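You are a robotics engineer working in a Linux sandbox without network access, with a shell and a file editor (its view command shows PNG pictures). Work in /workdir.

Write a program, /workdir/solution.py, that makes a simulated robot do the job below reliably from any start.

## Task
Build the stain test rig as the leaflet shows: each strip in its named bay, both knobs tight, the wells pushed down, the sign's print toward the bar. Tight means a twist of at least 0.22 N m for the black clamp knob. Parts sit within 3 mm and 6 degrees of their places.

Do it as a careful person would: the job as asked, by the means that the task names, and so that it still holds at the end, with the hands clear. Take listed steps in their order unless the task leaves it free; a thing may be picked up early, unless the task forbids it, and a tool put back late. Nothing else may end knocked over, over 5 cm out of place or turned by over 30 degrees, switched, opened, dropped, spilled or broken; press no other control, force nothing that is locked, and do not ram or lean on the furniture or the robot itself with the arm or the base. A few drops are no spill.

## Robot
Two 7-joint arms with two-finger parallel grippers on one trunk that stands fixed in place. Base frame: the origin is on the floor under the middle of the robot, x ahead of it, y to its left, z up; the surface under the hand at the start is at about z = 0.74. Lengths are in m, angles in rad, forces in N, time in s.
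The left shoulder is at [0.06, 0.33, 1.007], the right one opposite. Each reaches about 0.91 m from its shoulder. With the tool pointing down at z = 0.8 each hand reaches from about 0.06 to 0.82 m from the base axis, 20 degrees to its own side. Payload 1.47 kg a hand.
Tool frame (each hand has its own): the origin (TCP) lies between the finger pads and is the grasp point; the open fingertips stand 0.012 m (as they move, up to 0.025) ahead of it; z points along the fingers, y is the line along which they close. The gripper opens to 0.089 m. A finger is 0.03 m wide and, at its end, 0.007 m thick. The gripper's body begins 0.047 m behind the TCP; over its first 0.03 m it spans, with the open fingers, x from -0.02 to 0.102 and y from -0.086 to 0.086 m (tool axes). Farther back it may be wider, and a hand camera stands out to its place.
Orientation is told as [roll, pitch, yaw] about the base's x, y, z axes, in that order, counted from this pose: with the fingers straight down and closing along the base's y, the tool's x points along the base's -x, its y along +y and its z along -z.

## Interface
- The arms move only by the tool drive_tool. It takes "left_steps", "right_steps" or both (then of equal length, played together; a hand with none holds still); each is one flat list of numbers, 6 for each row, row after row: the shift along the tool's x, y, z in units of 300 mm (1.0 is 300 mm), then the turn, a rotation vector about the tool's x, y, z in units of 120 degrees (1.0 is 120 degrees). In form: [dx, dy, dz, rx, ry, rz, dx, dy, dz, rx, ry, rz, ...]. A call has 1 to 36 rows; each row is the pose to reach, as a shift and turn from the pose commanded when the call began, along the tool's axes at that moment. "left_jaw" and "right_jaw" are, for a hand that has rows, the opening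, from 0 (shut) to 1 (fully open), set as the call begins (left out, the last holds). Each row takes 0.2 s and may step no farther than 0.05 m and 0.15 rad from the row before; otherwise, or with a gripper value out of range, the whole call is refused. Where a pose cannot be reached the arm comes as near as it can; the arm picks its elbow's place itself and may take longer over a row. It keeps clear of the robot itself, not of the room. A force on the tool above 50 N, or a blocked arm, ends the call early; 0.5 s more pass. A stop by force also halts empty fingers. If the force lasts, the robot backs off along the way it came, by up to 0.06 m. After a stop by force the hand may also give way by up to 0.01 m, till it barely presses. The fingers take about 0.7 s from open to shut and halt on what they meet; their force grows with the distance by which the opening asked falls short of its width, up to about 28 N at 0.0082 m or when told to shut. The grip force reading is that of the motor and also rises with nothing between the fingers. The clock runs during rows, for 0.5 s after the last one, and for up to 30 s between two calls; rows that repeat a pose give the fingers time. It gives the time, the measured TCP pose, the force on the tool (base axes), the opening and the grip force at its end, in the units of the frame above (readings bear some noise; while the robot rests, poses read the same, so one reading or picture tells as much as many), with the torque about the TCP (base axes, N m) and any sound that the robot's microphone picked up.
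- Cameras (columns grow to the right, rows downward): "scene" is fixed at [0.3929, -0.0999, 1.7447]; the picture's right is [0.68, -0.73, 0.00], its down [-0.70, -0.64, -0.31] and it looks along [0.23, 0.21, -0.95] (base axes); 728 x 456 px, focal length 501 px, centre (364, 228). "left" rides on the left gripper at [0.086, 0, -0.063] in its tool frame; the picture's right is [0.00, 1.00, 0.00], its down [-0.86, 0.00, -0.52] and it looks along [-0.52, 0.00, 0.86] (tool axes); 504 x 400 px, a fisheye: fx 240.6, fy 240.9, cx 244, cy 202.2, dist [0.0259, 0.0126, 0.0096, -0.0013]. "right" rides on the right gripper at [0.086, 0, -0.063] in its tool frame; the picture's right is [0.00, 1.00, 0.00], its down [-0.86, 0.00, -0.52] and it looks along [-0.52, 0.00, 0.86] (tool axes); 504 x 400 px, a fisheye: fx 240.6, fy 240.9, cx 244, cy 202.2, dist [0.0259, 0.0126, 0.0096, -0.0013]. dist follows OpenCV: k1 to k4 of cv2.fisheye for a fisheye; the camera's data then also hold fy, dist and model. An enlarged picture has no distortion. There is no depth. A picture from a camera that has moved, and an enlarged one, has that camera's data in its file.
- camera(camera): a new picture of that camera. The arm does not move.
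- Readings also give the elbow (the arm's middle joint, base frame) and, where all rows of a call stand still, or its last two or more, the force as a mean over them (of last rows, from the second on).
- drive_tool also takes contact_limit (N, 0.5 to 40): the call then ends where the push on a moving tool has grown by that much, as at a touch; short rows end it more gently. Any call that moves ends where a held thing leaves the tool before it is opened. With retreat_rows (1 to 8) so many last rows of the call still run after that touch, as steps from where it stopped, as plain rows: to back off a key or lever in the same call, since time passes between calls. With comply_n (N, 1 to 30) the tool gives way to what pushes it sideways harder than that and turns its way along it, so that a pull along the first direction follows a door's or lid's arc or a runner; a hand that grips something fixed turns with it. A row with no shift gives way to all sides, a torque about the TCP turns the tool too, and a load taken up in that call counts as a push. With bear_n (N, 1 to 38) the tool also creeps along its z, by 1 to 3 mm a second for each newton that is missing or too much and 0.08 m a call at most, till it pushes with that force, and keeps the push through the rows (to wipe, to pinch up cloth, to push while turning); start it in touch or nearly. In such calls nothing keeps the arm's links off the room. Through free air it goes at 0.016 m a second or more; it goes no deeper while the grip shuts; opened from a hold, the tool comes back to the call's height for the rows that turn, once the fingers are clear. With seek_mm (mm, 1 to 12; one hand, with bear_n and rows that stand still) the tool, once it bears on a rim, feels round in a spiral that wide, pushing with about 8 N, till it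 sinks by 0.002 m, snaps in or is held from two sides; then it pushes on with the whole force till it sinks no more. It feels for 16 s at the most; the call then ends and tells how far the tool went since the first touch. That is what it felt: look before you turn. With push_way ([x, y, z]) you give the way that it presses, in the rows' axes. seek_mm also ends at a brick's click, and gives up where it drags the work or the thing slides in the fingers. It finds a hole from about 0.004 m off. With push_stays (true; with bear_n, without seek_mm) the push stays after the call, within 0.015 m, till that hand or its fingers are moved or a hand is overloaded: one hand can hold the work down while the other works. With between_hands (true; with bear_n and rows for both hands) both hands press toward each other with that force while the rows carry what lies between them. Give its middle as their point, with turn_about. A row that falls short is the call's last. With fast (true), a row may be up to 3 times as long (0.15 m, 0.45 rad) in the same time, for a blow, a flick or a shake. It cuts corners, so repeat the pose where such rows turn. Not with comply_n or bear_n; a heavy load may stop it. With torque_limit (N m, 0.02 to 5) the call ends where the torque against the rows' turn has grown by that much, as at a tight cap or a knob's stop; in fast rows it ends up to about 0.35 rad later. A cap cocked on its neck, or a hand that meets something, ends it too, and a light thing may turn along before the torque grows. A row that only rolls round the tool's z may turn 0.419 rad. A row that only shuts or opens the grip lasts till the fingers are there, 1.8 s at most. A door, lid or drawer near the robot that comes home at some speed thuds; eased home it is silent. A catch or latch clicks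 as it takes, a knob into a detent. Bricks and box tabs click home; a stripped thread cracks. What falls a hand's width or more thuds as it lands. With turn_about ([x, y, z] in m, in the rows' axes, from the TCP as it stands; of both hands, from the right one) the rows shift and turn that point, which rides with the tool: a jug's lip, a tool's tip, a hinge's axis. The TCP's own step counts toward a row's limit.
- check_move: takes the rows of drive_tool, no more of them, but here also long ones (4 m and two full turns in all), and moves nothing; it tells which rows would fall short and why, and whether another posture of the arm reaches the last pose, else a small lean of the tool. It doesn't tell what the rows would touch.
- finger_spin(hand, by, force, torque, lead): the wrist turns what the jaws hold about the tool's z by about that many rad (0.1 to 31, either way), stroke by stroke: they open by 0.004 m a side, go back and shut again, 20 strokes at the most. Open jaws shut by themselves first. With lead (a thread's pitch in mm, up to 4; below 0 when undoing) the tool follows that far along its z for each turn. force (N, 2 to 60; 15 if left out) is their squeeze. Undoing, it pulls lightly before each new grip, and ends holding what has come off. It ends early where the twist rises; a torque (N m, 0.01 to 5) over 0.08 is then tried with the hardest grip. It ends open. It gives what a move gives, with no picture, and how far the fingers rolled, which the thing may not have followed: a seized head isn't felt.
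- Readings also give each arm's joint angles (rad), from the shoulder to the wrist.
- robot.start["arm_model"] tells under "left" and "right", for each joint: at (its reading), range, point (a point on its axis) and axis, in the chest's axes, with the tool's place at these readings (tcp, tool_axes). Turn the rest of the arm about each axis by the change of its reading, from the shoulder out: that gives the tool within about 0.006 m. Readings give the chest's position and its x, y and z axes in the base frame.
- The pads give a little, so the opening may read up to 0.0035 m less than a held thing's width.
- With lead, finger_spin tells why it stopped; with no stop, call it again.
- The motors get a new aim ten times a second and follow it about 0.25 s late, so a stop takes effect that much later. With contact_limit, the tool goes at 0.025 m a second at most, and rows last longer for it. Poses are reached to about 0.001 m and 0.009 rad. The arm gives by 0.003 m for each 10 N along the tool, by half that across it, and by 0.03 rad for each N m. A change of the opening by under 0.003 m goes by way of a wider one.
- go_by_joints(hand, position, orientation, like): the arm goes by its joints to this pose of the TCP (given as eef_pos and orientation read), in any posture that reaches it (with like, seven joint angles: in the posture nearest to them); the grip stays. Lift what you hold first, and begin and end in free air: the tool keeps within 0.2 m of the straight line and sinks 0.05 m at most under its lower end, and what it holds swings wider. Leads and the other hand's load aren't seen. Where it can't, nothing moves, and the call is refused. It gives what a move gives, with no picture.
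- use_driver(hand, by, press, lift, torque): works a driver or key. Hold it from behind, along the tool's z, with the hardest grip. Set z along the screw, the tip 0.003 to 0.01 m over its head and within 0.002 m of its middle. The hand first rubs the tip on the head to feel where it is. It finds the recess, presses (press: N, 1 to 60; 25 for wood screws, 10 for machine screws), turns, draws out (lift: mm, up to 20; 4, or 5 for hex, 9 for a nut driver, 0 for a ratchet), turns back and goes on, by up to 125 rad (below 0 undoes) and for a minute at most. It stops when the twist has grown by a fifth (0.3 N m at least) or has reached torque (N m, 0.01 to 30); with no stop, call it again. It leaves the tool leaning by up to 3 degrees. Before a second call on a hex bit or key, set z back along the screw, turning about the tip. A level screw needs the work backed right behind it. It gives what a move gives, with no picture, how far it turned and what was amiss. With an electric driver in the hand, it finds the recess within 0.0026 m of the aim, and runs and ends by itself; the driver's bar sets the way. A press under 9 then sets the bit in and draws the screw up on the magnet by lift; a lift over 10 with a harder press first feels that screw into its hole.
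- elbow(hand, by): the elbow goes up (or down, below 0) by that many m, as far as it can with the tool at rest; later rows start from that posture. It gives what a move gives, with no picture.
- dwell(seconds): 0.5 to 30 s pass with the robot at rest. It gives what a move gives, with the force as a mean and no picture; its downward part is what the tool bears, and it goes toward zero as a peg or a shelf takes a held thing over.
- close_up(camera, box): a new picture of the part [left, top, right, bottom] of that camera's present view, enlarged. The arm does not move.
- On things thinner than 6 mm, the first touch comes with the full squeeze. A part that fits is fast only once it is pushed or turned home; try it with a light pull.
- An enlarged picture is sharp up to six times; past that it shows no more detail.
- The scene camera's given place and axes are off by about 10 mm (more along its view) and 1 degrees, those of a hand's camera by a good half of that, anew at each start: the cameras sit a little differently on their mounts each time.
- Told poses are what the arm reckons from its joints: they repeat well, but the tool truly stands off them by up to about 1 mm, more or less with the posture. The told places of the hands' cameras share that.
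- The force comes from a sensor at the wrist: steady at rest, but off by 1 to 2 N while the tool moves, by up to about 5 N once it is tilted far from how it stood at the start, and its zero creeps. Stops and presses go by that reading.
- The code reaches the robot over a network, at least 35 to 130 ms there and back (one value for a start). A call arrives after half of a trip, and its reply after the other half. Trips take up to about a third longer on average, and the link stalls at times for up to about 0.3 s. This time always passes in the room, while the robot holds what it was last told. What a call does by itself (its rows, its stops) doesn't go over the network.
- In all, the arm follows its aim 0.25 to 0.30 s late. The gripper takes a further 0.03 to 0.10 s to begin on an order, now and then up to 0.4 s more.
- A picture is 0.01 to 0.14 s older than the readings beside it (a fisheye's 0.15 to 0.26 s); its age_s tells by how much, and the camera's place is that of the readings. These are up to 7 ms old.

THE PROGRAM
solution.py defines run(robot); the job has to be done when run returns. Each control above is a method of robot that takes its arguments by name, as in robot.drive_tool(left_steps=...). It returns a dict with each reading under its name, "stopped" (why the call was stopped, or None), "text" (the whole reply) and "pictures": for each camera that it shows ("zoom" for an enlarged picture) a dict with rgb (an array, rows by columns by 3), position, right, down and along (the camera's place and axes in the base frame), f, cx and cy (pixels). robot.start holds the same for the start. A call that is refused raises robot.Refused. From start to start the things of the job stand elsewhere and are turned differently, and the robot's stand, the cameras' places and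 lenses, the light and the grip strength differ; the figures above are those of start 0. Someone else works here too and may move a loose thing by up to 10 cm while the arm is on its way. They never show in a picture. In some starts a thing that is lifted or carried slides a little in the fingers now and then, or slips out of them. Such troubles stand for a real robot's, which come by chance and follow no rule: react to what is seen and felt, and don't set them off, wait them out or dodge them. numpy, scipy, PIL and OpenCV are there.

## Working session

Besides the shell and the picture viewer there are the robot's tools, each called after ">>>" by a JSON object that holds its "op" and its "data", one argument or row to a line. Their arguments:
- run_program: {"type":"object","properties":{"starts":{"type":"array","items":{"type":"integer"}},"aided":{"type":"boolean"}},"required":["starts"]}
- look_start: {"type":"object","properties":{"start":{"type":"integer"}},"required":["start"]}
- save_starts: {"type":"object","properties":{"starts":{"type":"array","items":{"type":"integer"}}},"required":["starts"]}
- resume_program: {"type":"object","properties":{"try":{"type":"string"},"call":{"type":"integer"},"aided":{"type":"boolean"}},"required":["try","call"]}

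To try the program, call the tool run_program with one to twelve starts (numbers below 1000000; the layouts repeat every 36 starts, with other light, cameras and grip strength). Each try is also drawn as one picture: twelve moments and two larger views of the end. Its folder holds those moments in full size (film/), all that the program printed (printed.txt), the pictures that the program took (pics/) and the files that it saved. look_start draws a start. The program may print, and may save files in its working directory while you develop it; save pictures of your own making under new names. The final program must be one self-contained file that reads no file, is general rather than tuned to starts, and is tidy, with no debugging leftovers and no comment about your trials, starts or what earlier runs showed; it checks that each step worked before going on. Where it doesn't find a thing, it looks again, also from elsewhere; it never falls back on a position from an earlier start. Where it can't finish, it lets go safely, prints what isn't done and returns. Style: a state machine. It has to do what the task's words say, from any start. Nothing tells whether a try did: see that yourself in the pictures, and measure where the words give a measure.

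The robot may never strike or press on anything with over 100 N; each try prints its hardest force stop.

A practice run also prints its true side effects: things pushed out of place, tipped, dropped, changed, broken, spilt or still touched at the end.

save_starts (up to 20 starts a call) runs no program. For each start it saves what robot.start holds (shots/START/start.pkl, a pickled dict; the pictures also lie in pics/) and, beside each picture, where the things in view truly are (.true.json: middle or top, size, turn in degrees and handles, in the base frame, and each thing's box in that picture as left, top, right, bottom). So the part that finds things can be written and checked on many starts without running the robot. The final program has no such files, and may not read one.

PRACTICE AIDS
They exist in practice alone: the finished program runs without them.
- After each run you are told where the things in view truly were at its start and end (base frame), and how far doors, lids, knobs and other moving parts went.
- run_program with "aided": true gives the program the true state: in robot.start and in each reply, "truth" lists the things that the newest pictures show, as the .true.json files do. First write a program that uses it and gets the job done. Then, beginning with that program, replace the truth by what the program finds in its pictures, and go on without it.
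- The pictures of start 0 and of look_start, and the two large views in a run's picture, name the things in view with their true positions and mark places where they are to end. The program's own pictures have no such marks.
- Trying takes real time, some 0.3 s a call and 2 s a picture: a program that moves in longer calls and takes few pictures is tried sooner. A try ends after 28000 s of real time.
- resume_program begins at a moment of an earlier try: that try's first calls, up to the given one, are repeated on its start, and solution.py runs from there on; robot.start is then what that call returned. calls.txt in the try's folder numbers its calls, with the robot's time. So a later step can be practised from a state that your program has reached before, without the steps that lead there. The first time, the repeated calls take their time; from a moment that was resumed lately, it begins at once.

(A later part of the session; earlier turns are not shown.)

```bash
cd /workdir && cat src/a_geom.py src/b_view.py src/c_shape.py
```

```text
import itertools
from dataclasses import dataclass, field
from enum import Enum, auto
from functools import cache, cached_property

import cv2
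import numpy as np
from scipy import ndimage
from scipy.optimize import least_squares
from scipy.spatial import ConvexHull
from scipy.spatial.transform import Rotation

# ------------------------------------------------------------------ geometry
# A pose is a 4 x 4 matrix. Lengths are in m, angles in rad.

MM = 1e-3
DEG = np.pi / 180
X, Y, Z = np.eye(3)
TOOL_DOWN = np.diag([-1.0, 1.0, -1.0])


def unit(v):
    v = np.asarray(v, float)
    return v / np.maximum(np.linalg.norm(v, axis=-1, keepdims=True), 1e-12)


def wrap(angle, period=2 * np.pi):
    return (angle + period / 2) % period - period / 2


def rot(vector):
    return cv2.Rodrigues(np.asarray(vector, float))[0]


def rotvec(matrix):
    return Rotation.from_matrix(matrix[:3, :3]).as_rotvec()


def pose(place=(0, 0, 0), axes=None):
    out = np.eye(4)
    out[:3, 3] = place
    if axes is not None:
        out[:3, :3] = axes
    return out


def shift(x=0.0, y=0.0, z=0.0):
    return pose((x, y, z))


def turn(vector):
    return pose(axes=rot(vector))


def level(x, y, z, yaw=0.0):
    return pose((x, y, z), rot(Z * yaw))


def twist(six):
    return pose(six[:3], rot(six[3:]))


def inv(t):
    return pose(-t[:3, :3].T @ t[:3, 3], t[:3, :3].T)


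def apply(t, points):
    return np.asarray(points, float) @ t[:3, :3].T + t[:3, 3]


def yaw_of(t):
    return np.arctan2(t[1, 0], t[0, 0])


def tilt_of(t):
    return np.arccos(np.clip(t[2, 2], -1, 1))


def apart(a, b):
    """Level distance between two poses."""
    return np.linalg.norm(a[:2, 3] - b[:2, 3])


def flat_grid(low, high, step, z):
    """Level points, indexed by x and then y."""
    x, y = np.meshgrid(np.arange(low[0], high[0], step), np.arange(low[1], high[1], step), indexing="ij")
    return np.stack([x, y, np.full_like(x, z)], -1)


# ------------------------------------------------------------------ pictures

@dataclass
class Mount:
    """How a camera truly sits, counted from its told pose."""
    fix: np.ndarray = field(default_factory=pose)
    calibrated: bool = False


class View:
    """A picture with its lens, its camera's pose and the solids of the hand in front of it."""

    def __init__(self, picture, mount=None, hand=()):
        self.rgb = np.ascontiguousarray(picture["rgb"])
        self.size = np.array(self.rgb.shape[1::-1])
        self.focal = np.array([picture["f"], picture.get("fy", picture["f"])])
        self.centre = np.array([picture["cx"], picture["cy"]]) - 0.5
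        self.dist = picture["dist"] if picture.get("model") == "fisheye" else None
        u, _, vt = np.linalg.svd(np.column_stack([picture[k] for k in ("right", "down", "along")]))
        self.told = pose(picture["position"], u @ vt)
        self.mount = mount or Mount()
        self.hand = list(hand)
        self.likenesses = {}

    @property
    def pose(self):
        return self.told @ self.mount.fix

    @property
    def eye(self):
        return self.pose[:3, 3]

    def lens(self, q):
        """Pixels of points given in the camera's frame."""
        if self.dist is None:
            return q[..., :2] / np.maximum(q[..., 2:], 1e-4) * self.focal + self.centre
        r = np.maximum(np.hypot(q[..., 0], q[..., 1]), 1e-9)
        a = np.minimum(np.arctan2(r, q[..., 2]), 1.6)
        k, s = self.dist, a * a
        bent = a * (1 + s * (k[0] + s * (k[1] + s * (k[2] + s * k[3]))))
        return q[..., :2] * (bent / r)[..., None] * self.focal + self.centre

    def project(self, points):
        return self.lens(apply(inv(self.pose), points))

    def holds(self, pixels, border=2):
        inside = (pixels > border).all(-1) & (pixels < self.size - 1 - border).all(-1)
        if self.dist is not None:
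            inside &= np.linalg.norm(pixels - self.centre, axis=-1) < 1.12 * self.focal[0] - border
        return inside

    def shows(self, points, solids=()):
        return self.holds(self.project(points)) & ~hidden(self.eye, points, self.hand + list(solids))

    def colours(self, pixels):
        """Colours at a two-dimensional array of pixels."""
        at = np.clip(pixels, -10, 10000).astype(np.float32)
        return cv2.remap(self.rgb.astype(np.float32), at[..., 0], at[..., 1], cv2.INTER_LINEAR,
                         borderMode=cv2.BORDER_REPLICATE)

    def colours_at(self, points, solids=()):
        """Colours of those of the points that the picture shows."""
        points = points[self.shows(points, solids)]
        return self.colours(self.project(points)[None])[0] if len(points) else np.zeros((0, 3))

    @cached_property
    def clear(self):
        """For each pixel of a fisheye picture, whether it looks past the hand."""
        angles = np.linspace(0, 1.6, 100)
        radii = self.lens(np.outer(np.sin(angles), X) + np.outer(np.cos(angles), Z))[:, 0] - self.centre[0]
        pixels = np.stack(np.meshgrid(*(np.arange(1.5, n, 4) for n in self.size)), -1)
        out = pixels - self.centre
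        angle = np.interp(np.linalg.norm(out, axis=-1), radii, angles)[..., None]
        rays = np.concatenate([unit(out) * np.sin(angle), np.cos(angle)], -1)
        clear = self.holds(pixels) & ~hidden(self.eye, apply(self.pose, 0.3 * rays), self.hand)
        return cv2.resize(clear.astype(np.float32), self.size.tolist(), interpolation=cv2.INTER_NEAREST)

    @cached_property
    def tint(self):
        """The picture's colours, counted from the table's, which shades off slowly from its commonest."""
        ground = flat_grid((0.25, self.eye[1] - 0.4), (0.8, self.eye[1] + 0.4), 15 * MM, TABLE_Z)
        seen = tints(self.colours_at(ground.reshape(-1, 3)))
        alike = np.array([resemblance(seen, (t, (0.03, 0.03, 0.2))) for t in seen[::5]])
        common = np.average(seen, 0, alike[np.argmax(alike.sum(1))])
        tint = (tints(cv2.GaussianBlur(self.rgb.astype(np.float32), (0, 0), 0.7)) - common).astype(np.float32)
        small = cv2.resize(tint, None, fx=0.25, fy=0.25, interpolation=cv2.INTER_AREA)
        shade = np.zeros_like(small)
        for _ in range(12):
            weight = resemblance(small, (shade, (0.025, 0.03, 0.12)))[..., None] ** 2
            shade = (ndimage.gaussian_filter(weight * small, (5, 5, 0))
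                     / (ndimage.gaussian_filter(weight, (5, 5, 0)) + 0.02))
            shade = np.minimum(shade, (0.2, 0.25, 0.2))
        return tint - cv2.resize(shade.astype(np.float32), self.size.tolist())

    def likeness(self, colour):
        if colour not in self.likenesses:
            self.likenesses[colour] = resemblance(self.tint, colour)
        return self.likenesses[colour]


def tints(rgb):
    """Redness, yellowness and brightness, on a scale on which the light only adds to them."""
    red, green, blue = np.moveaxis(np.log(rgb + 4.0), -1, 0)
    return np.stack([red - green, green - blue, green], -1)


def resemblance(tint, colour):
    """From 0 to 1. A colour is a tint and how far each of its three numbers may vary."""
    return 1 / (1 + (((tint - colour[0]) / colour[1]) ** 2).sum(-1) ** 2 / 4)


def likeness(views, colour, points):
    """How like a colour the points look, as a mean over the views, of which near ones count most."""
    total, weight = 0.0, 0.02
    for view in views:
        local = apply(inv(view.pose), points).astype(np.float32)
        column, row = np.moveaxis(np.clip(np.rint(view.lens(local)).astype(int), 0, view.size - 1), -1, 0)
        share = view.clear[row, column] / (1 + ((local ** 2).sum(-1) / 0.14) ** 4)
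        total, weight = total + share * view.likeness(colour)[row, column], weight + share
    return total / weight


def hidden(eye, points, solids):
    """Which points lie behind or in one of the convex solids, each given by its planes."""
    out = np.zeros(points.shape[:-1], bool)
    for planes in solids:
        near = planes[:, :3] @ eye + planes[:, 3] + 0.2 * MM
        far = points @ planes[:, :3].T + planes[:, 3] + 0.2 * MM
        cross = near / np.where(near == far, 1e-12, near - far)
        enter = np.where(near > far, cross, 0).max(-1)
        leave = np.where(near < far, cross, 1).min(-1)
        out |= np.maximum(enter, 0) < np.minimum(leave, 1)
    return out


# ------------------------------------------------------------------ shapes

# A tone is the way in which the colour changes from a body to what lies behind it.
ANY = (0.0, 0.0, 0.0)
DARK = (0.58, 0.58, 0.58)
RED = (-0.7, 0.6, 0.4)
YELLOW = (-0.35, -0.35, 0.87)


class Shape:
    """Edges to look for in pictures, and convex solids that hide what is behind them.

    An edge is five vectors: its two ends, the normals of its two faces, and its tone.
    """

    def __init__(self, edges=(), solids=(), creases=True):
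        self.edges = np.array(edges, float).reshape(-1, 5, 3)
        self.solids = list(solids)
        self.creases = np.broadcast_to(creases, len(self.edges))

    def __add__(self, other):
        return Shape(np.concatenate([self.edges, other.edges]), self.solids + other.solids,
                     np.concatenate([self.creases, other.creases]))

    def at(self, t):
        edges = self.edges.copy()
        edges[:, :2] = apply(t, edges[:, :2])
        edges[:, 2:4] = edges[:, 2:4] @ t[:3, :3].T
        return Shape(edges, [planes @ inv(t) for planes in self.solids], self.creases)

    def blank(self):
        return Shape(solids=self.solids)

    def skin(self, step):
        """Points all over the solids, about that far apart."""
        ends = self.edges[:, :2].reshape(-1, 3)
        points = [np.linspace(a, b, int(np.linalg.norm(b - a) / step) + 2) for a, b in self.edges[:, :2]]
        grid = lattice(np.ptp(ends, axis=0), (ends.min(0) + ends.max(0)) / 2, step, inside=True)
        for planes in self.solids:
            depth = -(grid @ planes[:, :3].T + planes[:, 3]).max(1)
            points.append(grid[(depth > -0.1 * MM) & (depth < 0.7 * step)])
        points = np.vstack(points)
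        return points[np.unique(np.rint(points / (0.7 * step)), axis=0, return_index=True)[1]]

    def outline(self, eye, count):
        """About `count` edge points that face the eye, with directions, outward ways and tones."""
        facing = np.einsum("nfk,nk->nf", self.edges[:, 2:4], unit(eye - self.edges[:, 0]))
        sharp = (self.edges[:, 2] * self.edges[:, 3]).sum(1) < 0.8
        rim = (facing[:, 0] > 0) != (facing[:, 1] > 0)
        keep = rim | (self.creases & sharp & (facing.min(1) > 0.08))
        edges, rim = self.edges[keep], rim[keep]
        way = edges[:, 1] - edges[:, 0]
        ends = np.r_[0, np.cumsum(np.linalg.norm(way, axis=1))]
        along = np.interp((np.arange(count) + 0.5) / count * ends[-1], ends, np.arange(len(ends)))
        i = along.astype(int)
        return (edges[i, 0] + way[i] * (along - i)[:, None], unit(way[i]),
                unit(edges[i, 2] + edges[i, 3]), edges[i, 4] * rim[i, None])


def solid(vertices, tone=ANY, creases=True):
    vertices = np.asarray(vertices, float)
    hull = ConvexHull(vertices)
    normals = hull.equations[:, :3]
    edges = [(*vertices[np.delete(corners, k)], normals[i], normals[j], tone)
             for i, (corners, others) in enumerate(zip(hull.simplices, hull.neighbors))
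             for k, j in enumerate(others) if j > i and normals[i] @ normals[j] < 0.99999]
    return Shape(edges, [np.unique(hull.equations.round(7), axis=0)], creases)


def corners(size, middle=(0, 0, 0)):
    return np.array(list(itertools.product((-0.5, 0.5), repeat=3))) * size + middle


def ring(radius, z=0.0, count=40):
    a = np.arange(count) * 2 * np.pi / count
    return np.column_stack([radius * np.cos(a), radius * np.sin(a), np.full(count, z)])


def lathe(profile, tone=ANY, count=40):
    return solid(np.vstack([ring(r, z, count) for r, z in profile]), tone)


def bore(radius, z):
    """The mouth of a round hole in a face at height z, which looks away from z = 0."""
    a = ring(radius, z)
    return Shape([(p, q, Z * np.sign(z), -unit((p + q) * (1, 1, 0)), ANY)
                  for p, q in zip(a, np.roll(a, 1, 0))])


def together(shapes):
    return sum(shapes, Shape())


def lattice(size, middle=(0, 0, 0), step=5 * MM, inside=False):
    """Points on the faces of a box, or all through it."""
    axes = [np.linspace(-0.5, 0.5, int(np.ceil(s / step)) + 1) for s in size]
    grid = np.stack(np.meshgrid(*axes), -1).reshape(-1, 3)
    return grid[(np.abs(grid).max(1) > 0.499) | inside] * size + middle
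```

```bash
cd /workdir && cat src/d_kit.py
```

```text
# ------------------------------------------------------------------ the kit
# Each part's frame is at its middle. The rig's is in the middle of its plate's top face, with
# x along the row of bays and y from the labels to the sign's slot.

TABLE_Z = 0.74
WORK_LOW, WORK_HIGH = (0.15, -0.8), (1.05, 0.8)     # corners of the area in which parts are sought
PLATE = np.array([330, 160, 15]) * MM
STRIP = np.array([50, 90, 25]) * MM
BAR = np.array([320, 46, 10]) * MM
KNOB = np.array([36, 36, 22]) * MM
WELL = np.array([30, 30, 36]) * MM
SIGN = np.array([80, 3, 60]) * MM
BOARD = np.array([420, 3, 290]) * MM
BOARD_LEAN = 23 * DEG
HOLDER_HEIGHT = 12 * MM         # the bar's rest and the sign's stand
ROW_Y, SLOT_Y, SLOT_DEPTH = -5 * MM, 68 * MM, 11 * MM
BAY_X = {"plastic": -76 * MM, "pine": 0.0, "composite": 76 * MM}
STUD_X, STUD_TOP = (-140 * MM, 140 * MM), 51 * MM
THREAD_PITCH = 1.25 * MM


def rig_shape():
    def fence(inner, start, end):
        section = ((0, 0), (5, 0), (5, 5.6), (2.5, 5.6), (0, 3.5))
        return np.array([(a, inner + u, z) for a in (start, end) for u, z in section]) * MM

    fences = [fence(46, -25, 25) * (1, s, 1) for s in (-1, 1)]
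    fences += [fence(26, 29, 45)[:, [1, 0, 2]] * (r, s, 1) for r in (-1, 1) for s in (-1, 1)]
    bay = together(solid(f, DARK, creases=False) for f in fences)
    slot = solid(corners((91 * MM, 16 * MM, SLOT_DEPTH), (0, SLOT_Y, SLOT_DEPTH / 2)), DARK, False)
    stud = (lathe(np.array([(9, 0), (9, 25)]) * MM, count=20)
            + lathe(np.array([(3.95, 25), (3.95, 49.2), (3, 51)]) * MM, count=20))
    return (slot + together(bay.at(shift(x, ROW_Y)) for x in BAY_X.values())
            + together(stud.at(shift(x, ROW_Y)) for x in STUD_X))


def bar_shape():
    holes = [(x, 15.5 * MM) for x in BAY_X.values()] + [(x, 4.7 * MM) for x in STUD_X]
    return solid(corners(BAR), RED) + together(bore(r, BAR[2] / 2).at(shift(x)) for x, r in holes)


def blocks(*boxes):
    """A shape of boxes, each given by its size and middle in mm."""
    return together(solid(corners(size, middle) * MM) for size, middle in boxes)


@dataclass(eq=False)
class Grip:
    """A line along which the fingers can close on a part, and the box of it that their pads can touch."""
    line: np.ndarray
    patch: np.ndarray
    centre: tuple = (0.0, 0.0, 0.0)

    @property
    def width(self):
        return self.patch @ self.line


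@dataclass(eq=False)
class Badge:
    """What tells a part's sides apart: at these points a tone is stronger than at those beside them."""
    points: np.ndarray
    beside: np.ndarray
    tone: np.ndarray
    lookalikes: list            # the ways round that give about the same outline


@dataclass(eq=False)
class Kind:
    """What is known of a kind of part."""
    name: str
    size: np.ndarray
    shape: Shape
    colour: tuple = None
    marks: np.ndarray = None    # points that have that colour
    rests: list = None          # how it can lie on a level face at z = 0, the handiest first
    twins: list = None          # the turns that leave it as it was
    grips: list = None          # the usual one first
    keep_free: float = 0.0      # the fingers stay this far above its foot
    entry: float = 0.0          # it meets the rig this far above its place
    holder: "Kind" = None       # what it is laid out on
    badge: Badge = None

    @property
    def round(self):
        return self.size[0] == self.size[1]

    @property
    def laid_out(self):
        return shift(z=HOLDER_HEIGHT if self.holder else 0.0) @ self.rests[0]

    @property
    def levers(self):
        """How far it reaches out from each of its axes."""
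        return np.array([max(np.delete(self.size, k)) / 2 for k in range(3)])

    @property
    def any_side_colour(self):
        """Its colour in whatever light a side of it may catch."""
        return self.colour[0], tuple(1.7 * np.array(self.colour[1]))

    @cached_property
    def skin(self):
        return self.shape.skin(12 * MM if self.size.max() > 0.4 else 5 * MM)


def spins(count):
    return [turn(Z * 2 * np.pi * k / count) for k in range(count)]


def either_way_up(twins):
    return twins + [t @ turn(X * np.pi) for t in twins]


def lying(size, tip=(0, 0, 0)):
    """A box of that size tipped by so many degrees, on a level face at z = 0."""
    tipped = turn(np.multiply(tip, DEG))
    return shift(z=-apply(tipped, corners(size))[:, 2].min()) @ tipped


def strip_kind(name, colour):
    return Kind(f"{name} strip", STRIP, solid(corners(STRIP - 0.6 * MM)), colour,
                lattice(STRIP - 4 * MM, step=18 * MM),
                [lying(STRIP), lying(STRIP, TOPPLE * Y), lying(STRIP, 90 * X), lying(STRIP, 90 * Y)],
                either_way_up(spins(2)), [Grip(X, STRIP), Grip(Z, STRIP)], keep_free=8 * MM, entry=6 * MM)


TOPPLE = 50                     # degrees from flat at which a part that is let go falls flat
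RIG_SHAPE = rig_shape()
BASE = Kind("base", PLATE, RIG_SHAPE + solid(corners(PLATE, -Z * PLATE[2] / 2)))
BAR_REST = Kind("bar's rest", np.array([232, 60, 12]) * MM, blocks(
    ((208, 14, 6), (0, 0, 3)), ((12, 60, 12), (-110, 0, 6)), ((12, 60, 12), (110, 0, 6))))
SIGN_STAND = Kind("sign's stand", np.array([100, 50, 24]) * MM, blocks(
    ((100, 50, 12), (0, 0, 6)), ((91, 6, 12), (0, -5, 18)), ((91, 6, 12), (0, 5, 18))))
TABLE_COLOUR = ((0, 0, -0.1), (0.06, 0.07, 0.3))
STRIPS = {"plastic": strip_kind("plastic", ((0.11, 0.15, -0.15), (0.065, 0.075, 0.5))),
          "pine": strip_kind("pine", ((0.26, 0.47, 0.1), (0.1, 0.17, 0.4))),
          "composite": strip_kind("composite", ((0.4, 0.45, -0.85), (0.16, 0.22, 0.5)))}
CLAMP_BAR = Kind(
    "clamp bar", BAR, bar_shape(), ((1.0, 0.33, -0.9), (0.42, 0.3, 0.8)),
    np.array([(side * x, y, 3) for side in (-1, 1) for x in (21, 55, 97, 125, 150, 157)
              for y in (-20, -5, 5, 20)]) * MM,
    [lying(BAR), lying(BAR, TOPPLE * X), lying(BAR, 90 * X)],
    either_way_up(spins(2)), [Grip(Y, BAR), Grip(Z, BAR)], keep_free=2 * MM, entry=26 * MM, holder=BAR_REST)
CLAMP_KNOB = Kind(
    "knob", KNOB,
    (lathe([(18 * MM, -3 * MM), (18 * MM, 11 * MM)], DARK, 12).at(turn(Z * 15 * DEG))
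     + lathe([(9.6 * MM, -11 * MM), (9.6 * MM, -3 * MM)], count=20)
     + bore(4.2 * MM, 11 * MM) + bore(4.2 * MM, -11 * MM)),
    ((0.05, 0.04, -0.95), (0.15, 0.2, 0.43)), np.vstack([ring(15 * MM, z, 12) for z in (0, 9 * MM)]),
    [lying(KNOB), lying(KNOB - 1.2 * MM, 90 * X), lying(KNOB, 180 * X)],
    spins(12), [Grip(X, np.array([34.8, 9, 14]) * MM, 4 * MM * Z), Grip(Z, np.array([16, 16, 22]) * MM)],
    keep_free=5 * MM, entry=16 * MM,
    badge=Badge(np.vstack([ring(7 * MM, -11 * MM, 12), ring(9.6 * MM, -8 * MM, 12)]),
                np.vstack([ring(17.4 * MM, 4 * MM, 12), ring(15 * MM, -3 * MM, 12)]), 0.6 * Y,
                [pose(), shift(z=8 * MM) @ turn(X * np.pi)]))
STAIN_WELL = Kind(
    "well", WELL,
    lathe([(15 * MM, -18 * MM), (15 * MM, 18 * MM)]) + bore(12 * MM, 18 * MM) + bore(12 * MM, -18 * MM),
    ((0.05, 0.06, 0.58), (0.08, 0.1, 0.3)), ring(13.5 * MM, 17.5 * MM, 20), [lying(WELL), lying(WELL, 90 * X)],
    either_way_up(spins(12)), [Grip(X, np.array([30, 6, 36]) * MM), Grip(Z, np.array([22, 22, 36]) * MM)],
    keep_free=16 * MM, entry=10 * MM)
TEST_SIGN = Kind(
    "sign", SIGN, solid(corners(SIGN), YELLOW, creases=False), ((0.25, 1.25, 0.0), (0.14, 0.42, 0.7)),
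    lattice((SIGN - 4 * MM) * (1, 0, 1), step=14 * MM),
    [lying(SIGN), lying(SIGN, 90 * Y), lying(SIGN, -90 * X), lying(SIGN, 90 * X)],
    spins(1), [Grip(Y, SIGN), Grip(X, SIGN), Grip(Z, SIGN)], keep_free=28 * MM, entry=SLOT_DEPTH, holder=SIGN_STAND,
    badge=Badge(lattice((60, 0, 10), (0, -1.5, 16), 2.5) * MM,
                np.vstack([lattice((60, 0, 0), (0, -1.5, z), 2.5) for z in (3, 27)]) * MM, -Z,
                either_way_up(spins(2))))
LEAFLET = Kind(
    "leaflet", BOARD, solid(corners(BOARD), creases=False), ((0.08, 0.12, 0.3), (0.08, 0.1, 0.3)),
    lattice((0.41, 0, 0.2), -0.04 * Z, 35 * MM), [turn(-X * BOARD_LEAN) @ shift(z=BOARD[2] / 2)])
NEEDED = {CLAMP_BAR: 1, TEST_SIGN: 1, **dict.fromkeys(STRIPS.values(), 1), STAIN_WELL: 3, CLAMP_KNOB: 2}


@dataclass(eq=False)
class Part:
    kind: Kind
    pose: np.ndarray
    built_in: bool = False
    sure: bool = True           # false until a part that was only glimpsed is seen from close by

    @property
    def shape(self):
        return self.kind.shape.at(self.pose)

    @property
    def skin(self):
        return apply(self.pose, self.kind.skin)


def in_place(kind, at, goal, distance=2.5 * MM, angle=5 * DEG):
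    """Whether a part is at its goal, whichever of its like sides it shows."""
    errors = [inv(goal) @ at @ twin for twin in kind.twins]
    turned = min(tilt_of(error) if kind.round else np.linalg.norm(rotvec(error)) for error in errors)
    return np.linalg.norm((at - goal)[:3, 3]) < distance and turned < angle
```

```bash
cd /workdir && cat src/e_fit.py src/f_find.py src/f_gfall.py
```

```text
# ------------------------------------------------------------------ fitting shapes to pictures

class Trace:
    """How strong an edge the picture shows at each offset across a shape's projected outline."""

    def __init__(self, view, shape, at, reach, solids=(), count=300):
        points, ways, outward, tones = shape.outline(apply(inv(at), view.eye), count)
        seen = view.shows(apply(at, points), shape.at(at).solids + list(solids))
        self.view, self.points = view, points[seen]
        if not seen.any():
            return
        self.pixels = view.project(apply(at, self.points))
        along = unit(view.project(apply(at, self.points + 1e-4 * ways[seen])) - self.pixels)
        out = view.project(apply(at, self.points + 1e-4 * outward[seen])) - self.pixels
        across = along[:, ::-1] * (1, -1)
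        self.across = across * np.where((out * across).sum(1) < 0, -1, 1)[:, None]
        beside = apply(at, self.points) + 1e-4 * view.pose[:3, 0]
        self.scale = np.median(np.linalg.norm(view.project(beside) - self.pixels, axis=1)) / 1e-4
        self.reach = float(np.clip(np.ceil(reach * self.scale), 3, 70))
        self.offsets = np.arange(-self.reach - 2, self.reach + 2.1, 0.5)
        grid = (self.pixels[:, None, None] + self.offsets[:, None, None] * self.across[:, None, None]
                + np.arange(-2, 3)[:, None] * along[:, None, None])
        colours = view.colours(grid.reshape(len(grid), -1, 2)).reshape(*grid.shape[:3], 3).mean(2)
        slope = 2 * ndimage.gaussian_filter1d(colours, 1.8, axis=1, order=1, mode="nearest")
        size = np.linalg.norm(slope, axis=2)
        toned = np.maximum(np.einsum("ndk,nk->nd", slope, tones[seen]), 0)
        self.strength = np.where(tones[seen].any(1)[:, None], toned, size)

    def moved(self, at):
        """How far the outline's points move across it when the shape stands at that pose."""
        return ((self.view.project(apply(at, self.points)) - self.pixels) * self.across).sum(1)

    def peaks(self):
        s = self.strength
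        return (s * (s >= np.roll(s, 1, 1)) * (s > np.roll(s, -1, 1))
                * (np.abs(self.offsets) <= self.reach))

    def match(self):
        """The offset of the best edge near each point, and how far to trust it."""
        peaks = self.peaks()
        best = np.argmax(peaks * np.exp(-(self.offsets / self.reach) ** 2), 1)
        best, rows = np.clip(best, 1, len(self.offsets) - 2), np.arange(len(best))
        before, top, after = (self.strength[rows, best + k] for k in (-1, 0, 1))
        fine = np.clip(0.25 * (before - after) / np.minimum(before - 2 * top + after, -1e-6), -1, 1)
        return self.offsets[best] + fine, np.clip((peaks[rows, best] - 1.5) / 4, 0, 1)

    def votes(self, at, steps, blur):
        """For each small change of pose, how much edge the outline would lie on."""
        rates = np.column_stack([self.moved(at @ twist(d)) for d in 1e-4 * np.eye(6)]) / 1e-4
        peaks = self.peaks() ** 2
        worth = ndimage.gaussian_filter1d(peaks / (peaks + 25), max(2.0, 2 * blur * self.scale), 1)
        index = np.rint(2 * (steps @ rates.T - self.offsets[0])).astype(int)
        return worth[np.arange(len(worth)), np.clip(index, 0, worth.shape[1] - 1)].sum(1)


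@dataclass
class Fit:
    """A fitted pose, the share of the seen outline that lies on edges, and the share seen."""
    pose: np.ndarray
    support: float = 0.0
    seen: float = 0.0


def spread(x, y, z, about_x, about_y, about_z):
    """How far a pose may be off, in mm and degrees along and about its own axes."""
    return np.maximum(np.r_[np.array([x, y, z]) * MM, np.array([about_x, about_y, about_z]) * DEG], 1e-6)


def traces_of(views, shape, at, reach, solids, count):
    traces = [Trace(view, shape, at, reach, solids, count) for view in views]
    return [t for t in traces if len(t.points) >= 8]


def settle(traces, pose_of, start):
    """The parameters, in units of their spread, that lay the traced outlines on their edges."""
    found, trust = (np.concatenate(a) for a in zip(*(t.match() for t in traces)))
    slack = np.concatenate([np.full(len(t.points), max(0.7, t.reach / 5)) for t in traces])

    def misses(values):
        at = pose_of(values)
        return np.concatenate([t.moved(at) for t in traces]) - found

    values = np.array(start, float)
    base = misses(values)
    rates = np.column_stack([misses(values + d) - base for d in 1e-3 * np.eye(len(values))]) / 1e-3
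    for _ in range(10):
        miss = misses(values)
        weights = 0.5 * trust / (1 + (miss / slack) ** 2) ** 2 / slack ** 2
        values -= np.linalg.solve((rates.T * weights) @ rates + np.eye(len(values)),
                                  rates.T @ (weights * miss) + values)
    allowed = np.concatenate([np.full(len(t.points), max(1.0, 0.5 * MM * t.scale)) for t in traces])
    return values, float(np.mean((np.abs(misses(values)) < allowed) & (trust > 0.15)))


def fit(views, shape, guess, doubt, solids=(), count=300):
    """Find the pose near `guess`, within about twice `doubt`, at which the pictures show the shape."""
    extent = np.abs(shape.edges[:, :2]).max((0, 1))
    levers = np.array([max(np.delete(extent, k)) for k in range(3)])
    reach = 2.5 * np.hypot(doubt[:3].max(), (doubt[3:] * levers).max())
    traces = traces_of(views, shape, guess, reach, solids, min(count, 400))
    if not traces:
        return Fit(guess)
    values, dice = np.zeros(6), np.random.default_rng(0)
    for width in (1.0, 0.4, 0.15):
        tries = values + np.vstack([np.zeros(6), dice.normal(0, width, (1500, 6))])
        votes = sum(t.votes(guess, tries * doubt, reach * width / 14) for t in traces)
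        values = tries[np.argmax(votes * (1 - 0.004 * (tries ** 2).sum(1)))]
    for near in (max(reach / 5, 1.2 * MM), 1.2 * MM, 0.7 * MM):
        traces = traces_of(views, shape, guess @ twist(values * doubt), near, solids, count)
        if not traces:
            return Fit(guess)
        values, support = settle(traces, lambda v: guess @ twist(v * doubt), values)
    return Fit(guess @ twist(values * doubt), support, max(len(t.points) for t in traces) / count)


def sight_rig(view, guess, shape=RIG_SHAPE):
    """The rig as a camera sees it that is not yet calibrated."""
    starts = (pose(view.pose[:3, 2] * depth) @ guess for depth in (-9 * MM, 0, 9 * MM))
    rough = max((fit([view], shape, start, spread(6, 6, 3, 0.3, 0.3, 1.5)) for start in starts),
                key=lambda found: found.support)
    return fit([view], shape, rough.pose, spread(1.5, 1.5, 3, 0.7, 0.7, 0.7), count=600)


def fit_mount(views, rig):
    """Calibrate the views' camera on the rig, seen with the hand turned several ways."""
    mount, on_table = views[0].mount, spread(10, 10, 0.05, 0.2, 0.2, 2)
    on_hand = spread(6, 6, 6, 0.7, 0.7, 0.7)

    def pose_of(values):
        mount.fix = twist(values[6:] * on_hand)
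        return rig @ twist(values[:6] * on_table)

    marks, sightings = corners(PLATE * (0.6, 0.7, 0)), []
    for view in views:
        found = sight_rig(view, rig)
        if found.support > 0.6:
            sightings.append((view, apply(inv(view.pose) @ found.pose, marks)))
    if len(sightings) < 3:
        return Fit(rig)

    def misses(values):
        at = pose_of(values)
        gaps = [(apply(view.pose, seen) - apply(at, marks)).ravel() for view, seen in sightings]
        return np.r_[np.concatenate(gaps) / MM, values]

    values = least_squares(misses, np.zeros(12), loss="soft_l1").x
    for near in (1.5 * MM, 0.8 * MM):
        traces = traces_of(views, RIG_SHAPE, pose_of(values), near, (), 600)
        values, support = settle(traces, pose_of, values)
    return Fit(pose_of(values), support, 1.0)


# ------------------------------------------------------------------ finding things

CELL = 3 * MM


def nearest(views, place, count):
    """The views that show a place from closest by."""
    showing = [view for view in views if view.shows(np.array([place]))[0]]
    return sorted(showing, key=lambda view: np.linalg.norm(view.eye - place))[:count]


def find_rig(views, built_in):
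    """The rig, by the pattern of its dark fences and slot."""
    step, best = 2.5 * MM, Fit(pose())
    ground = flat_grid(WORK_LOW, WORK_HIGH, step, TABLE_Z + PLATE[2] + 3 * MM)
    window = flat_grid((-0.125, -0.125), (0.126, 0.126), step, 2 * MM)
    drawn = cv2.GaussianBlur(hidden(100 * Z, window, RIG_SHAPE.solids).astype(np.float32), (0, 0), 1.2)
    drawn -= cv2.GaussianBlur(drawn, (0, 0), 5)
    middle = (len(drawn) - 1) / 2
    for view in views:
        light = tints(view.colours(view.project(ground)))[..., 2]
        dark = np.minimum(cv2.morphologyEx(light, cv2.MORPH_BLACKHAT, np.ones((11, 11))), 0.8)
        matches = []
        for yaw in range(0, 360, 4):
            turned = cv2.warpAffine(drawn, cv2.getRotationMatrix2D((middle, middle), yaw, 1), drawn.shape)
            _, score, _, (j, i) = cv2.minMaxLoc(cv2.filter2D(dark, -1, turned))
            matches.append((score, *ground[i, j, :2], TABLE_Z + PLATE[2], yaw * DEG))
        guess = level(*max(matches)[1:])
        for start in (guess, guess @ level(0, 2 * ROW_Y, 0, np.pi)):
            best = max(best, sight_rig(view, start, RIG_SHAPE + built_in), key=lambda f: f.support * min(f.seen, 0.7))
    return best


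def likely_places(views, kind, ground, allowed, count):
    """Places on the ground above which a patch of the kind's colour and size stands out."""
    marks = np.vstack([apply(spin @ kind.laid_out, kind.marks) for spin in spins(48)])
    edges = (np.arange(-14, 16) - 0.5) * CELL
    patch = np.histogram2d(marks[:, 0], marks[:, 1], (edges, edges))[0]
    like = likeness(views, kind.colour, ground + Z * marks[:, 2].mean())
    width = np.median(kind.size) / CELL
    blob = (cv2.filter2D(like, -1, patch / patch.sum()) - ndimage.gaussian_filter(like, width)) * allowed
    peaks = (blob == ndimage.maximum_filter(blob, int(1.5 * width))) & (blob > 0.04)
    return ground[peaks][np.argsort(-blob[peaks])[:count]]


def cover(views, kind, start, places, turns):
    """The pose near `start`, spread so along and about the room's axes, that lies most on its colour."""
    dice, scale = np.random.default_rng(0), np.r_[places, turns]
    best = np.zeros((1, 6))
    for width, count in ((1.0, 900), (0.3, 300), (0.12, 300), (0.04, 200)):
        tries = np.vstack([best, best[dice.integers(len(best), size=count)]
                           + dice.normal(0, width, (count, 6)) * scale])
        axes = Rotation.from_euler("xyz", tries[:, 3:]).as_matrix() @ start[:3, :3]
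        points = kind.marks @ axes.transpose(0, 2, 1) + (start[:3, 3] + tries[:, :3])[:, None]
        order = np.argsort(-likeness(views, kind.colour, points).mean(1))
        best = tries[order[:8]]
        scale[5] = min(scale[5], 0.6)
    return pose(start[:3, 3] + best[0, :3], axes[order[0]])


def resting_doubt(at, across, up, tip, yaw):
    """The spread of a pose of which one axis stands upright."""
    upright = np.abs(at[2, :3]) == np.abs(at[2, :3]).max()
    return spread(*np.where(upright, up, across), *np.where(upright, yaw, tip))


def merit(views, kind, found):
    """How well a fitted pose agrees with the pictures' edges and colours, from 0 to 1."""
    around = found.pose[:3, 3] + ring(kind.size.max() / 2 + 0.025)
    contrast = (likeness(views, kind.colour, apply(found.pose, kind.marks)).mean()
                - np.quantile(likeness(views, kind.colour, around), 0.4))
    return found.support * np.clip(contrast / 0.6, 0, 1) * min(1.0, found.seen / 0.4)


def right_way_round(views, kind, at, solids, before=None):
    """Of the poses with this outline, the one that has its badge where the pictures show it.

    Where they do not tell, it is the one that is upright, or else most like the pose `before`.
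    """
    def evidence(t):
        total = 0.002 * t[2, 2] + 0.001 * t[:3, 0] @ (at if before is None else before)[:3, 0]
        hiding, points = solids + kind.shape.at(t).solids, apply(t, kind.badge.points)
        for view in views:
            on, off = view.colours_at(points, hiding), view.colours_at(apply(t, kind.badge.beside), hiding)
            if len(on) > len(points) / 4 and len(off):
                contrast = (tints(on).mean(0) - tints(off).mean(0)) @ kind.badge.tone
                area = np.sqrt(abs(np.linalg.det(np.cov(view.project(points).T))))
                total += (np.clip(contrast, 0, 0.6) - 0.2) * area * len(on) / len(points)
        return total

    return at if kind.badge is None else max((at @ t for t in kind.badge.lookalikes), key=evidence)


def identify(views, kind, place, solids):
    """The merit and the best pose of a part of this kind that is laid out on the place."""
    views, reach = nearest(views, place + 0.02 * Z, 3), kind.size.max() / 4
    if not views:
        return 0.0, None
    guess = cover(views, kind, pose(place) @ kind.laid_out, (reach, reach, 0), (0, 0, 3))
    found = fit(views, kind.shape, guess, resting_doubt(guess, 3, 0.7, 0.5, 0.3 / kind.size.max()), solids, 160)
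    return merit(views, kind, found), found.pose


def find_leaflet(views):
    starts = (level(0.8, y, TABLE_Z, -np.pi / 2) @ LEAFLET.rests[0] for y in (-0.2, 0, 0.2))
    guesses = (cover(views, LEAFLET, start, (0.03, 0.08, 0), (0, 0, 0.08)) for start in starts)
    return max((fit(views, LEAFLET.shape, guess, spread(8, 8, 3, 0.5, 0.7, 2)) for guess in guesses),
               key=lambda found: found.support)


def find_wall(views):
    """Where the table ends on the left."""
    ground = flat_grid((0.35, 0.3), (0.8, 1.0), CELL, TABLE_Z)
    table = np.quantile(likeness(views, ((0, 0, 0), (0.15, 0.2, 1.0)), ground), 0.8, axis=0)
    return ground[0, np.argmax(np.r_[table[:-1], 0] < 0.5), 1]


# ------------------------------------------------------------------ finding a fallen part
# It may lie any way round and lean on anything, so poses are tried by the thousand against
# those edges in the pictures that the known things do not account for.

SECTORS = 8


def sector(ways):
    """Which of the sectors of a half turn a direction in a picture lies in."""
    return np.rint(np.arctan2(ways[..., 1], ways[..., 0]) / np.pi * SECTORS).astype(int) % SECTORS


def sector_distances(size, pixels, ways):
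    """For each sector and pixel, the distance to the nearest of these pixels that runs about that way."""
    maps = np.ones((SECTORS, size[1], size[0]), np.uint8)
    column, row = np.clip(np.rint(pixels).astype(int), 0, size - 1).T
    for slew in (-0.1, 0.1):
        maps[sector(ways + slew * ways[:, ::-1] * (1, -1)), row, column] = 0
    return np.array([cv2.distanceTransform(one, cv2.DIST_L2, 3) for one in maps]).clip(0, 100)


def picture_edges(view):
    """The pixels on edges, and the edges' directions."""
    smooth = cv2.GaussianBlur(np.sqrt(view.rgb.astype(np.float32)), (0, 0), 1.0)
    dx, dy = cv2.Sobel(smooth, -1, 1, 0), cv2.Sobel(smooth, -1, 0, 1)
    xx, yy, xy = (dx * dx).sum(-1), (dy * dy).sum(-1), (dx * dy).sum(-1)
    angle, size = np.arctan2(2 * xy, xx - yy) / 2, np.sqrt(xx + yy)
    size = np.minimum(100 * size / max(np.quantile(size[view.clear > 0], 0.3), 0.25), 30000)
    edges = cv2.Canny((size * np.cos(angle)).astype(np.int16), (size * np.sin(angle)).astype(np.int16),
                      300, 600, L2gradient=True)
    row, column = np.nonzero(edges * view.clear)
    return np.column_stack([column, row]), np.column_stack([-np.sin(angle[row, column]), np.cos(angle[row, column])])


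class Strays:
    """The edges of a fisheye picture that the known shape leaves unexplained."""

    def __init__(self, view, known):
        points, ways = known.outline(view.eye, 8000)[:2]
        seen = view.shows(points, known.solids)
        pixels = view.project(points[seen])
        explained = sector_distances(view.size, pixels, view.project((points + MM * ways)[seen]) - pixels)
        pixels, ways = picture_edges(view)
        stray = explained[sector(ways), pixels[:, 1], pixels[:, 0]] > 1.5
        self.view, self.distances = view, sector_distances(view.size, pixels[stray], ways[stray])

    def crowding(self, points, radius):
        """How much stray edge, running in more than one direction, lies within a radius of the points."""
        sigma = 0.7 * radius * self.view.focal[0] / (self.view.eye[2] - TABLE_Z)
        shares = np.array([cv2.GaussianBlur((d < 1.5).astype(np.float32), (0, 0), sigma) for d in self.distances])
        shares = shares + np.roll(shares, 1, 0)
        crowd = np.minimum(np.sqrt(shares * np.roll(shares, SECTORS // 2, 0)).max(0) * sigma, 1)
        column, row = np.clip(np.rint(self.view.project(points)).astype(int), 0, self.view.size - 1).T
        return np.where(self.view.clear[row, column], crowd[row, column], 0.5)

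    def agreement(self, outlines, axes, places, slack):
        """For each pose, the share of the outline that lies on stray edges and the share in sight."""
        ways, pairs = outlines
        to_camera = inv(self.view.pose).astype(np.float32)
        facing = np.argmax(np.einsum("nk,nkj->nj", self.view.eye - places, axes).astype(np.float32) @ ways.T, 1)
        middles = apply(to_camera, places).astype(np.float32)
        local = pairs[facing] @ (to_camera[:3, :3] @ axes.astype(np.float32)).transpose(0, 2, 1) + middles[:, None]
        pixels, ahead = np.split(self.view.lens(local), 2, axis=1)
        column, row = np.moveaxis(np.clip(np.rint(pixels).astype(int), 0, self.view.size - 1), -1, 0)
        allowed = 0.7 + slack * self.view.focal[0] / np.linalg.norm(middles, axis=1, keepdims=True)
        near = np.maximum(1 - self.distances[sector(ahead - pixels), row, column] / (2 * allowed), 0)
        seen = self.view.clear[row, column]
        return (near * seen).mean(1), seen.mean(1)


@cache
def outlines_of(kind, count=30):
    """Directions all round a part and, as seen from each, points on its outline followed by points just beside."""
    ways, pairs = unit(np.random.default_rng(0).normal(size=(400, 3))), []
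    for way in ways:
        points, along = kind.shape.outline(0.25 * way, 4 * count)[:2]
        seen = np.flatnonzero(~hidden(0.25 * way, points, kind.shape.solids))
        seen = seen[np.linspace(0, len(seen), count, endpoint=False).astype(int)]
        pairs.append(np.vstack([points[seen], points[seen] + MM * along[seen]]))
    return ways.astype(np.float32), np.array(pairs, np.float32)


def distinct(kind, axes, places, scores, count, step):
    """Indices of the best poses, of which no two are nearly alike."""
    order = np.argsort(-scores)[:30 * count]
    extents = np.einsum("nik,k,njk->nij", axes[order], kind.size, axes[order])[:, [0, 0, 0, 1, 2], [0, 1, 2, 2, 2]]
    keys = np.rint(np.column_stack([places[order] / step, 3 * extents / np.ptp(kind.size)]))
    return order[np.sort(np.unique(keys, axis=0, return_index=True)[1])[:count]]


def fallen_poses(views, kind, known, floor, count):
    """The likeliest poses of a part that rests somewhere on the floor, which is given by its points."""
    dice, outlines = np.random.default_rng(0), outlines_of(kind)
    strays = [Strays(view, known) for view in views]
    colour, radius = kind.any_side_colour, np.median(kind.size) / 2
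    body = 0.85 * kind.skin[dice.permutation(len(kind.skin))[:14]]

    def scores(axes, places, slack):
        near, seen = np.sum([stray.agreement(outlines, axes, places, slack) for stray in strays], 0)
        like = likeness(views, colour, body @ axes.transpose(0, 2, 1) + places[:, None]).mean(1)
        sunk = np.clip((TABLE_Z - places[:, 2] - (axes[:, 2] @ body.T).min(1)) / (6 * MM), 0, 1)
        return near / (seen + 0.7) * (0.2 + np.minimum(like, 0.45 + 0.2 * like)) * (1 - sunk)

    places = floor[dice.integers(len(floor), size=200000)]
    places[:, 2] += kind.size.min() / 2 + dice.gumbel(0, 0.4 * radius, len(places))
    crowding = np.prod([stray.crowding(places, radius) for stray in strays], 0) ** (4 / len(strays))
    coloured = likeness(views, colour, places[:, None] + ring(0.7 * radius, count=4)).mean(1)
    chance = crowding * (0.01 + np.minimum(coloured, 0.6) ** 2) + 1e-12
    places = places[dice.choice(len(places), 90000, p=chance / chance.sum())]
    rests = np.array([rest[:3, :3] for rest in kind.rests])[dice.integers(len(kind.rests), size=len(places))]
    tips = dice.laplace(0, min(0.2, 0.025 / kind.size.max()), places.shape) * (1, 1, 0)
    tips[:, 2] = dice.uniform(-np.pi, np.pi, len(places))
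    axes = Rotation.from_euler("xyz", tips).as_matrix() @ rests
    found = np.concatenate([scores(a, p, 5 * MM) for a, p in zip(np.split(axes, 30), np.split(places, 30))])
    for kept, slack in ((500, 4), (300, 3), (150, 2), (80, 1.5), (40, 1), (20, 1)):
        best = distinct(kind, axes, places, found, kept, 8 * MM)
        axes, places = axes[best], places[best]
        for _ in range(3):
            changes = dice.normal(0, 0.6 * slack * MM, (len(best), 5000 // kept, 6))
            changes[:, 0] = 0
            turns = Rotation.from_rotvec(changes[..., 3:].reshape(-1, 3) / kind.levers).as_matrix()
            axes = np.repeat(axes, changes.shape[1], 0) @ turns
            places = (places[:, None] + changes[..., :3]).reshape(-1, 3)
            found = scores(axes, places, slack * MM)
            winners = found.reshape(len(best), -1).argmax(1) + changes.shape[1] * np.arange(len(best))
            axes, places, found = axes[winners], places[winners], found[winners]
    return [pose(places[i], axes[i]) for i in distinct(kind, axes, places, found, count, 8 * MM)]


def free_doubt(kind, distance):
    """The spread of a pose at which any point of the part may be off by that much."""
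    return np.r_[np.full(3, distance), distance / kind.levers]


def find_fallen(views, kind, known, floor, guesses=()):
    """Fits of a part on the floor, or near one of the guesses, the best first."""
    fits = []
    for guess in fallen_poses(views, kind, known, floor, 8) + list(guesses):
        guess = right_way_round(views, kind, guess, known.solids)
        found = fit(views, kind.shape, guess, free_doubt(kind, 1.5 * MM), known.solids, 200)
        like = likeness(views, kind.any_side_colour, apply(found.pose, 0.85 * kind.skin)).mean()
        found.support *= min(1.0, like / 0.35) * min(1.0, found.seen / 0.5)
        fits.append(found)
    return sorted(fits, key=lambda found: -found.support)
```

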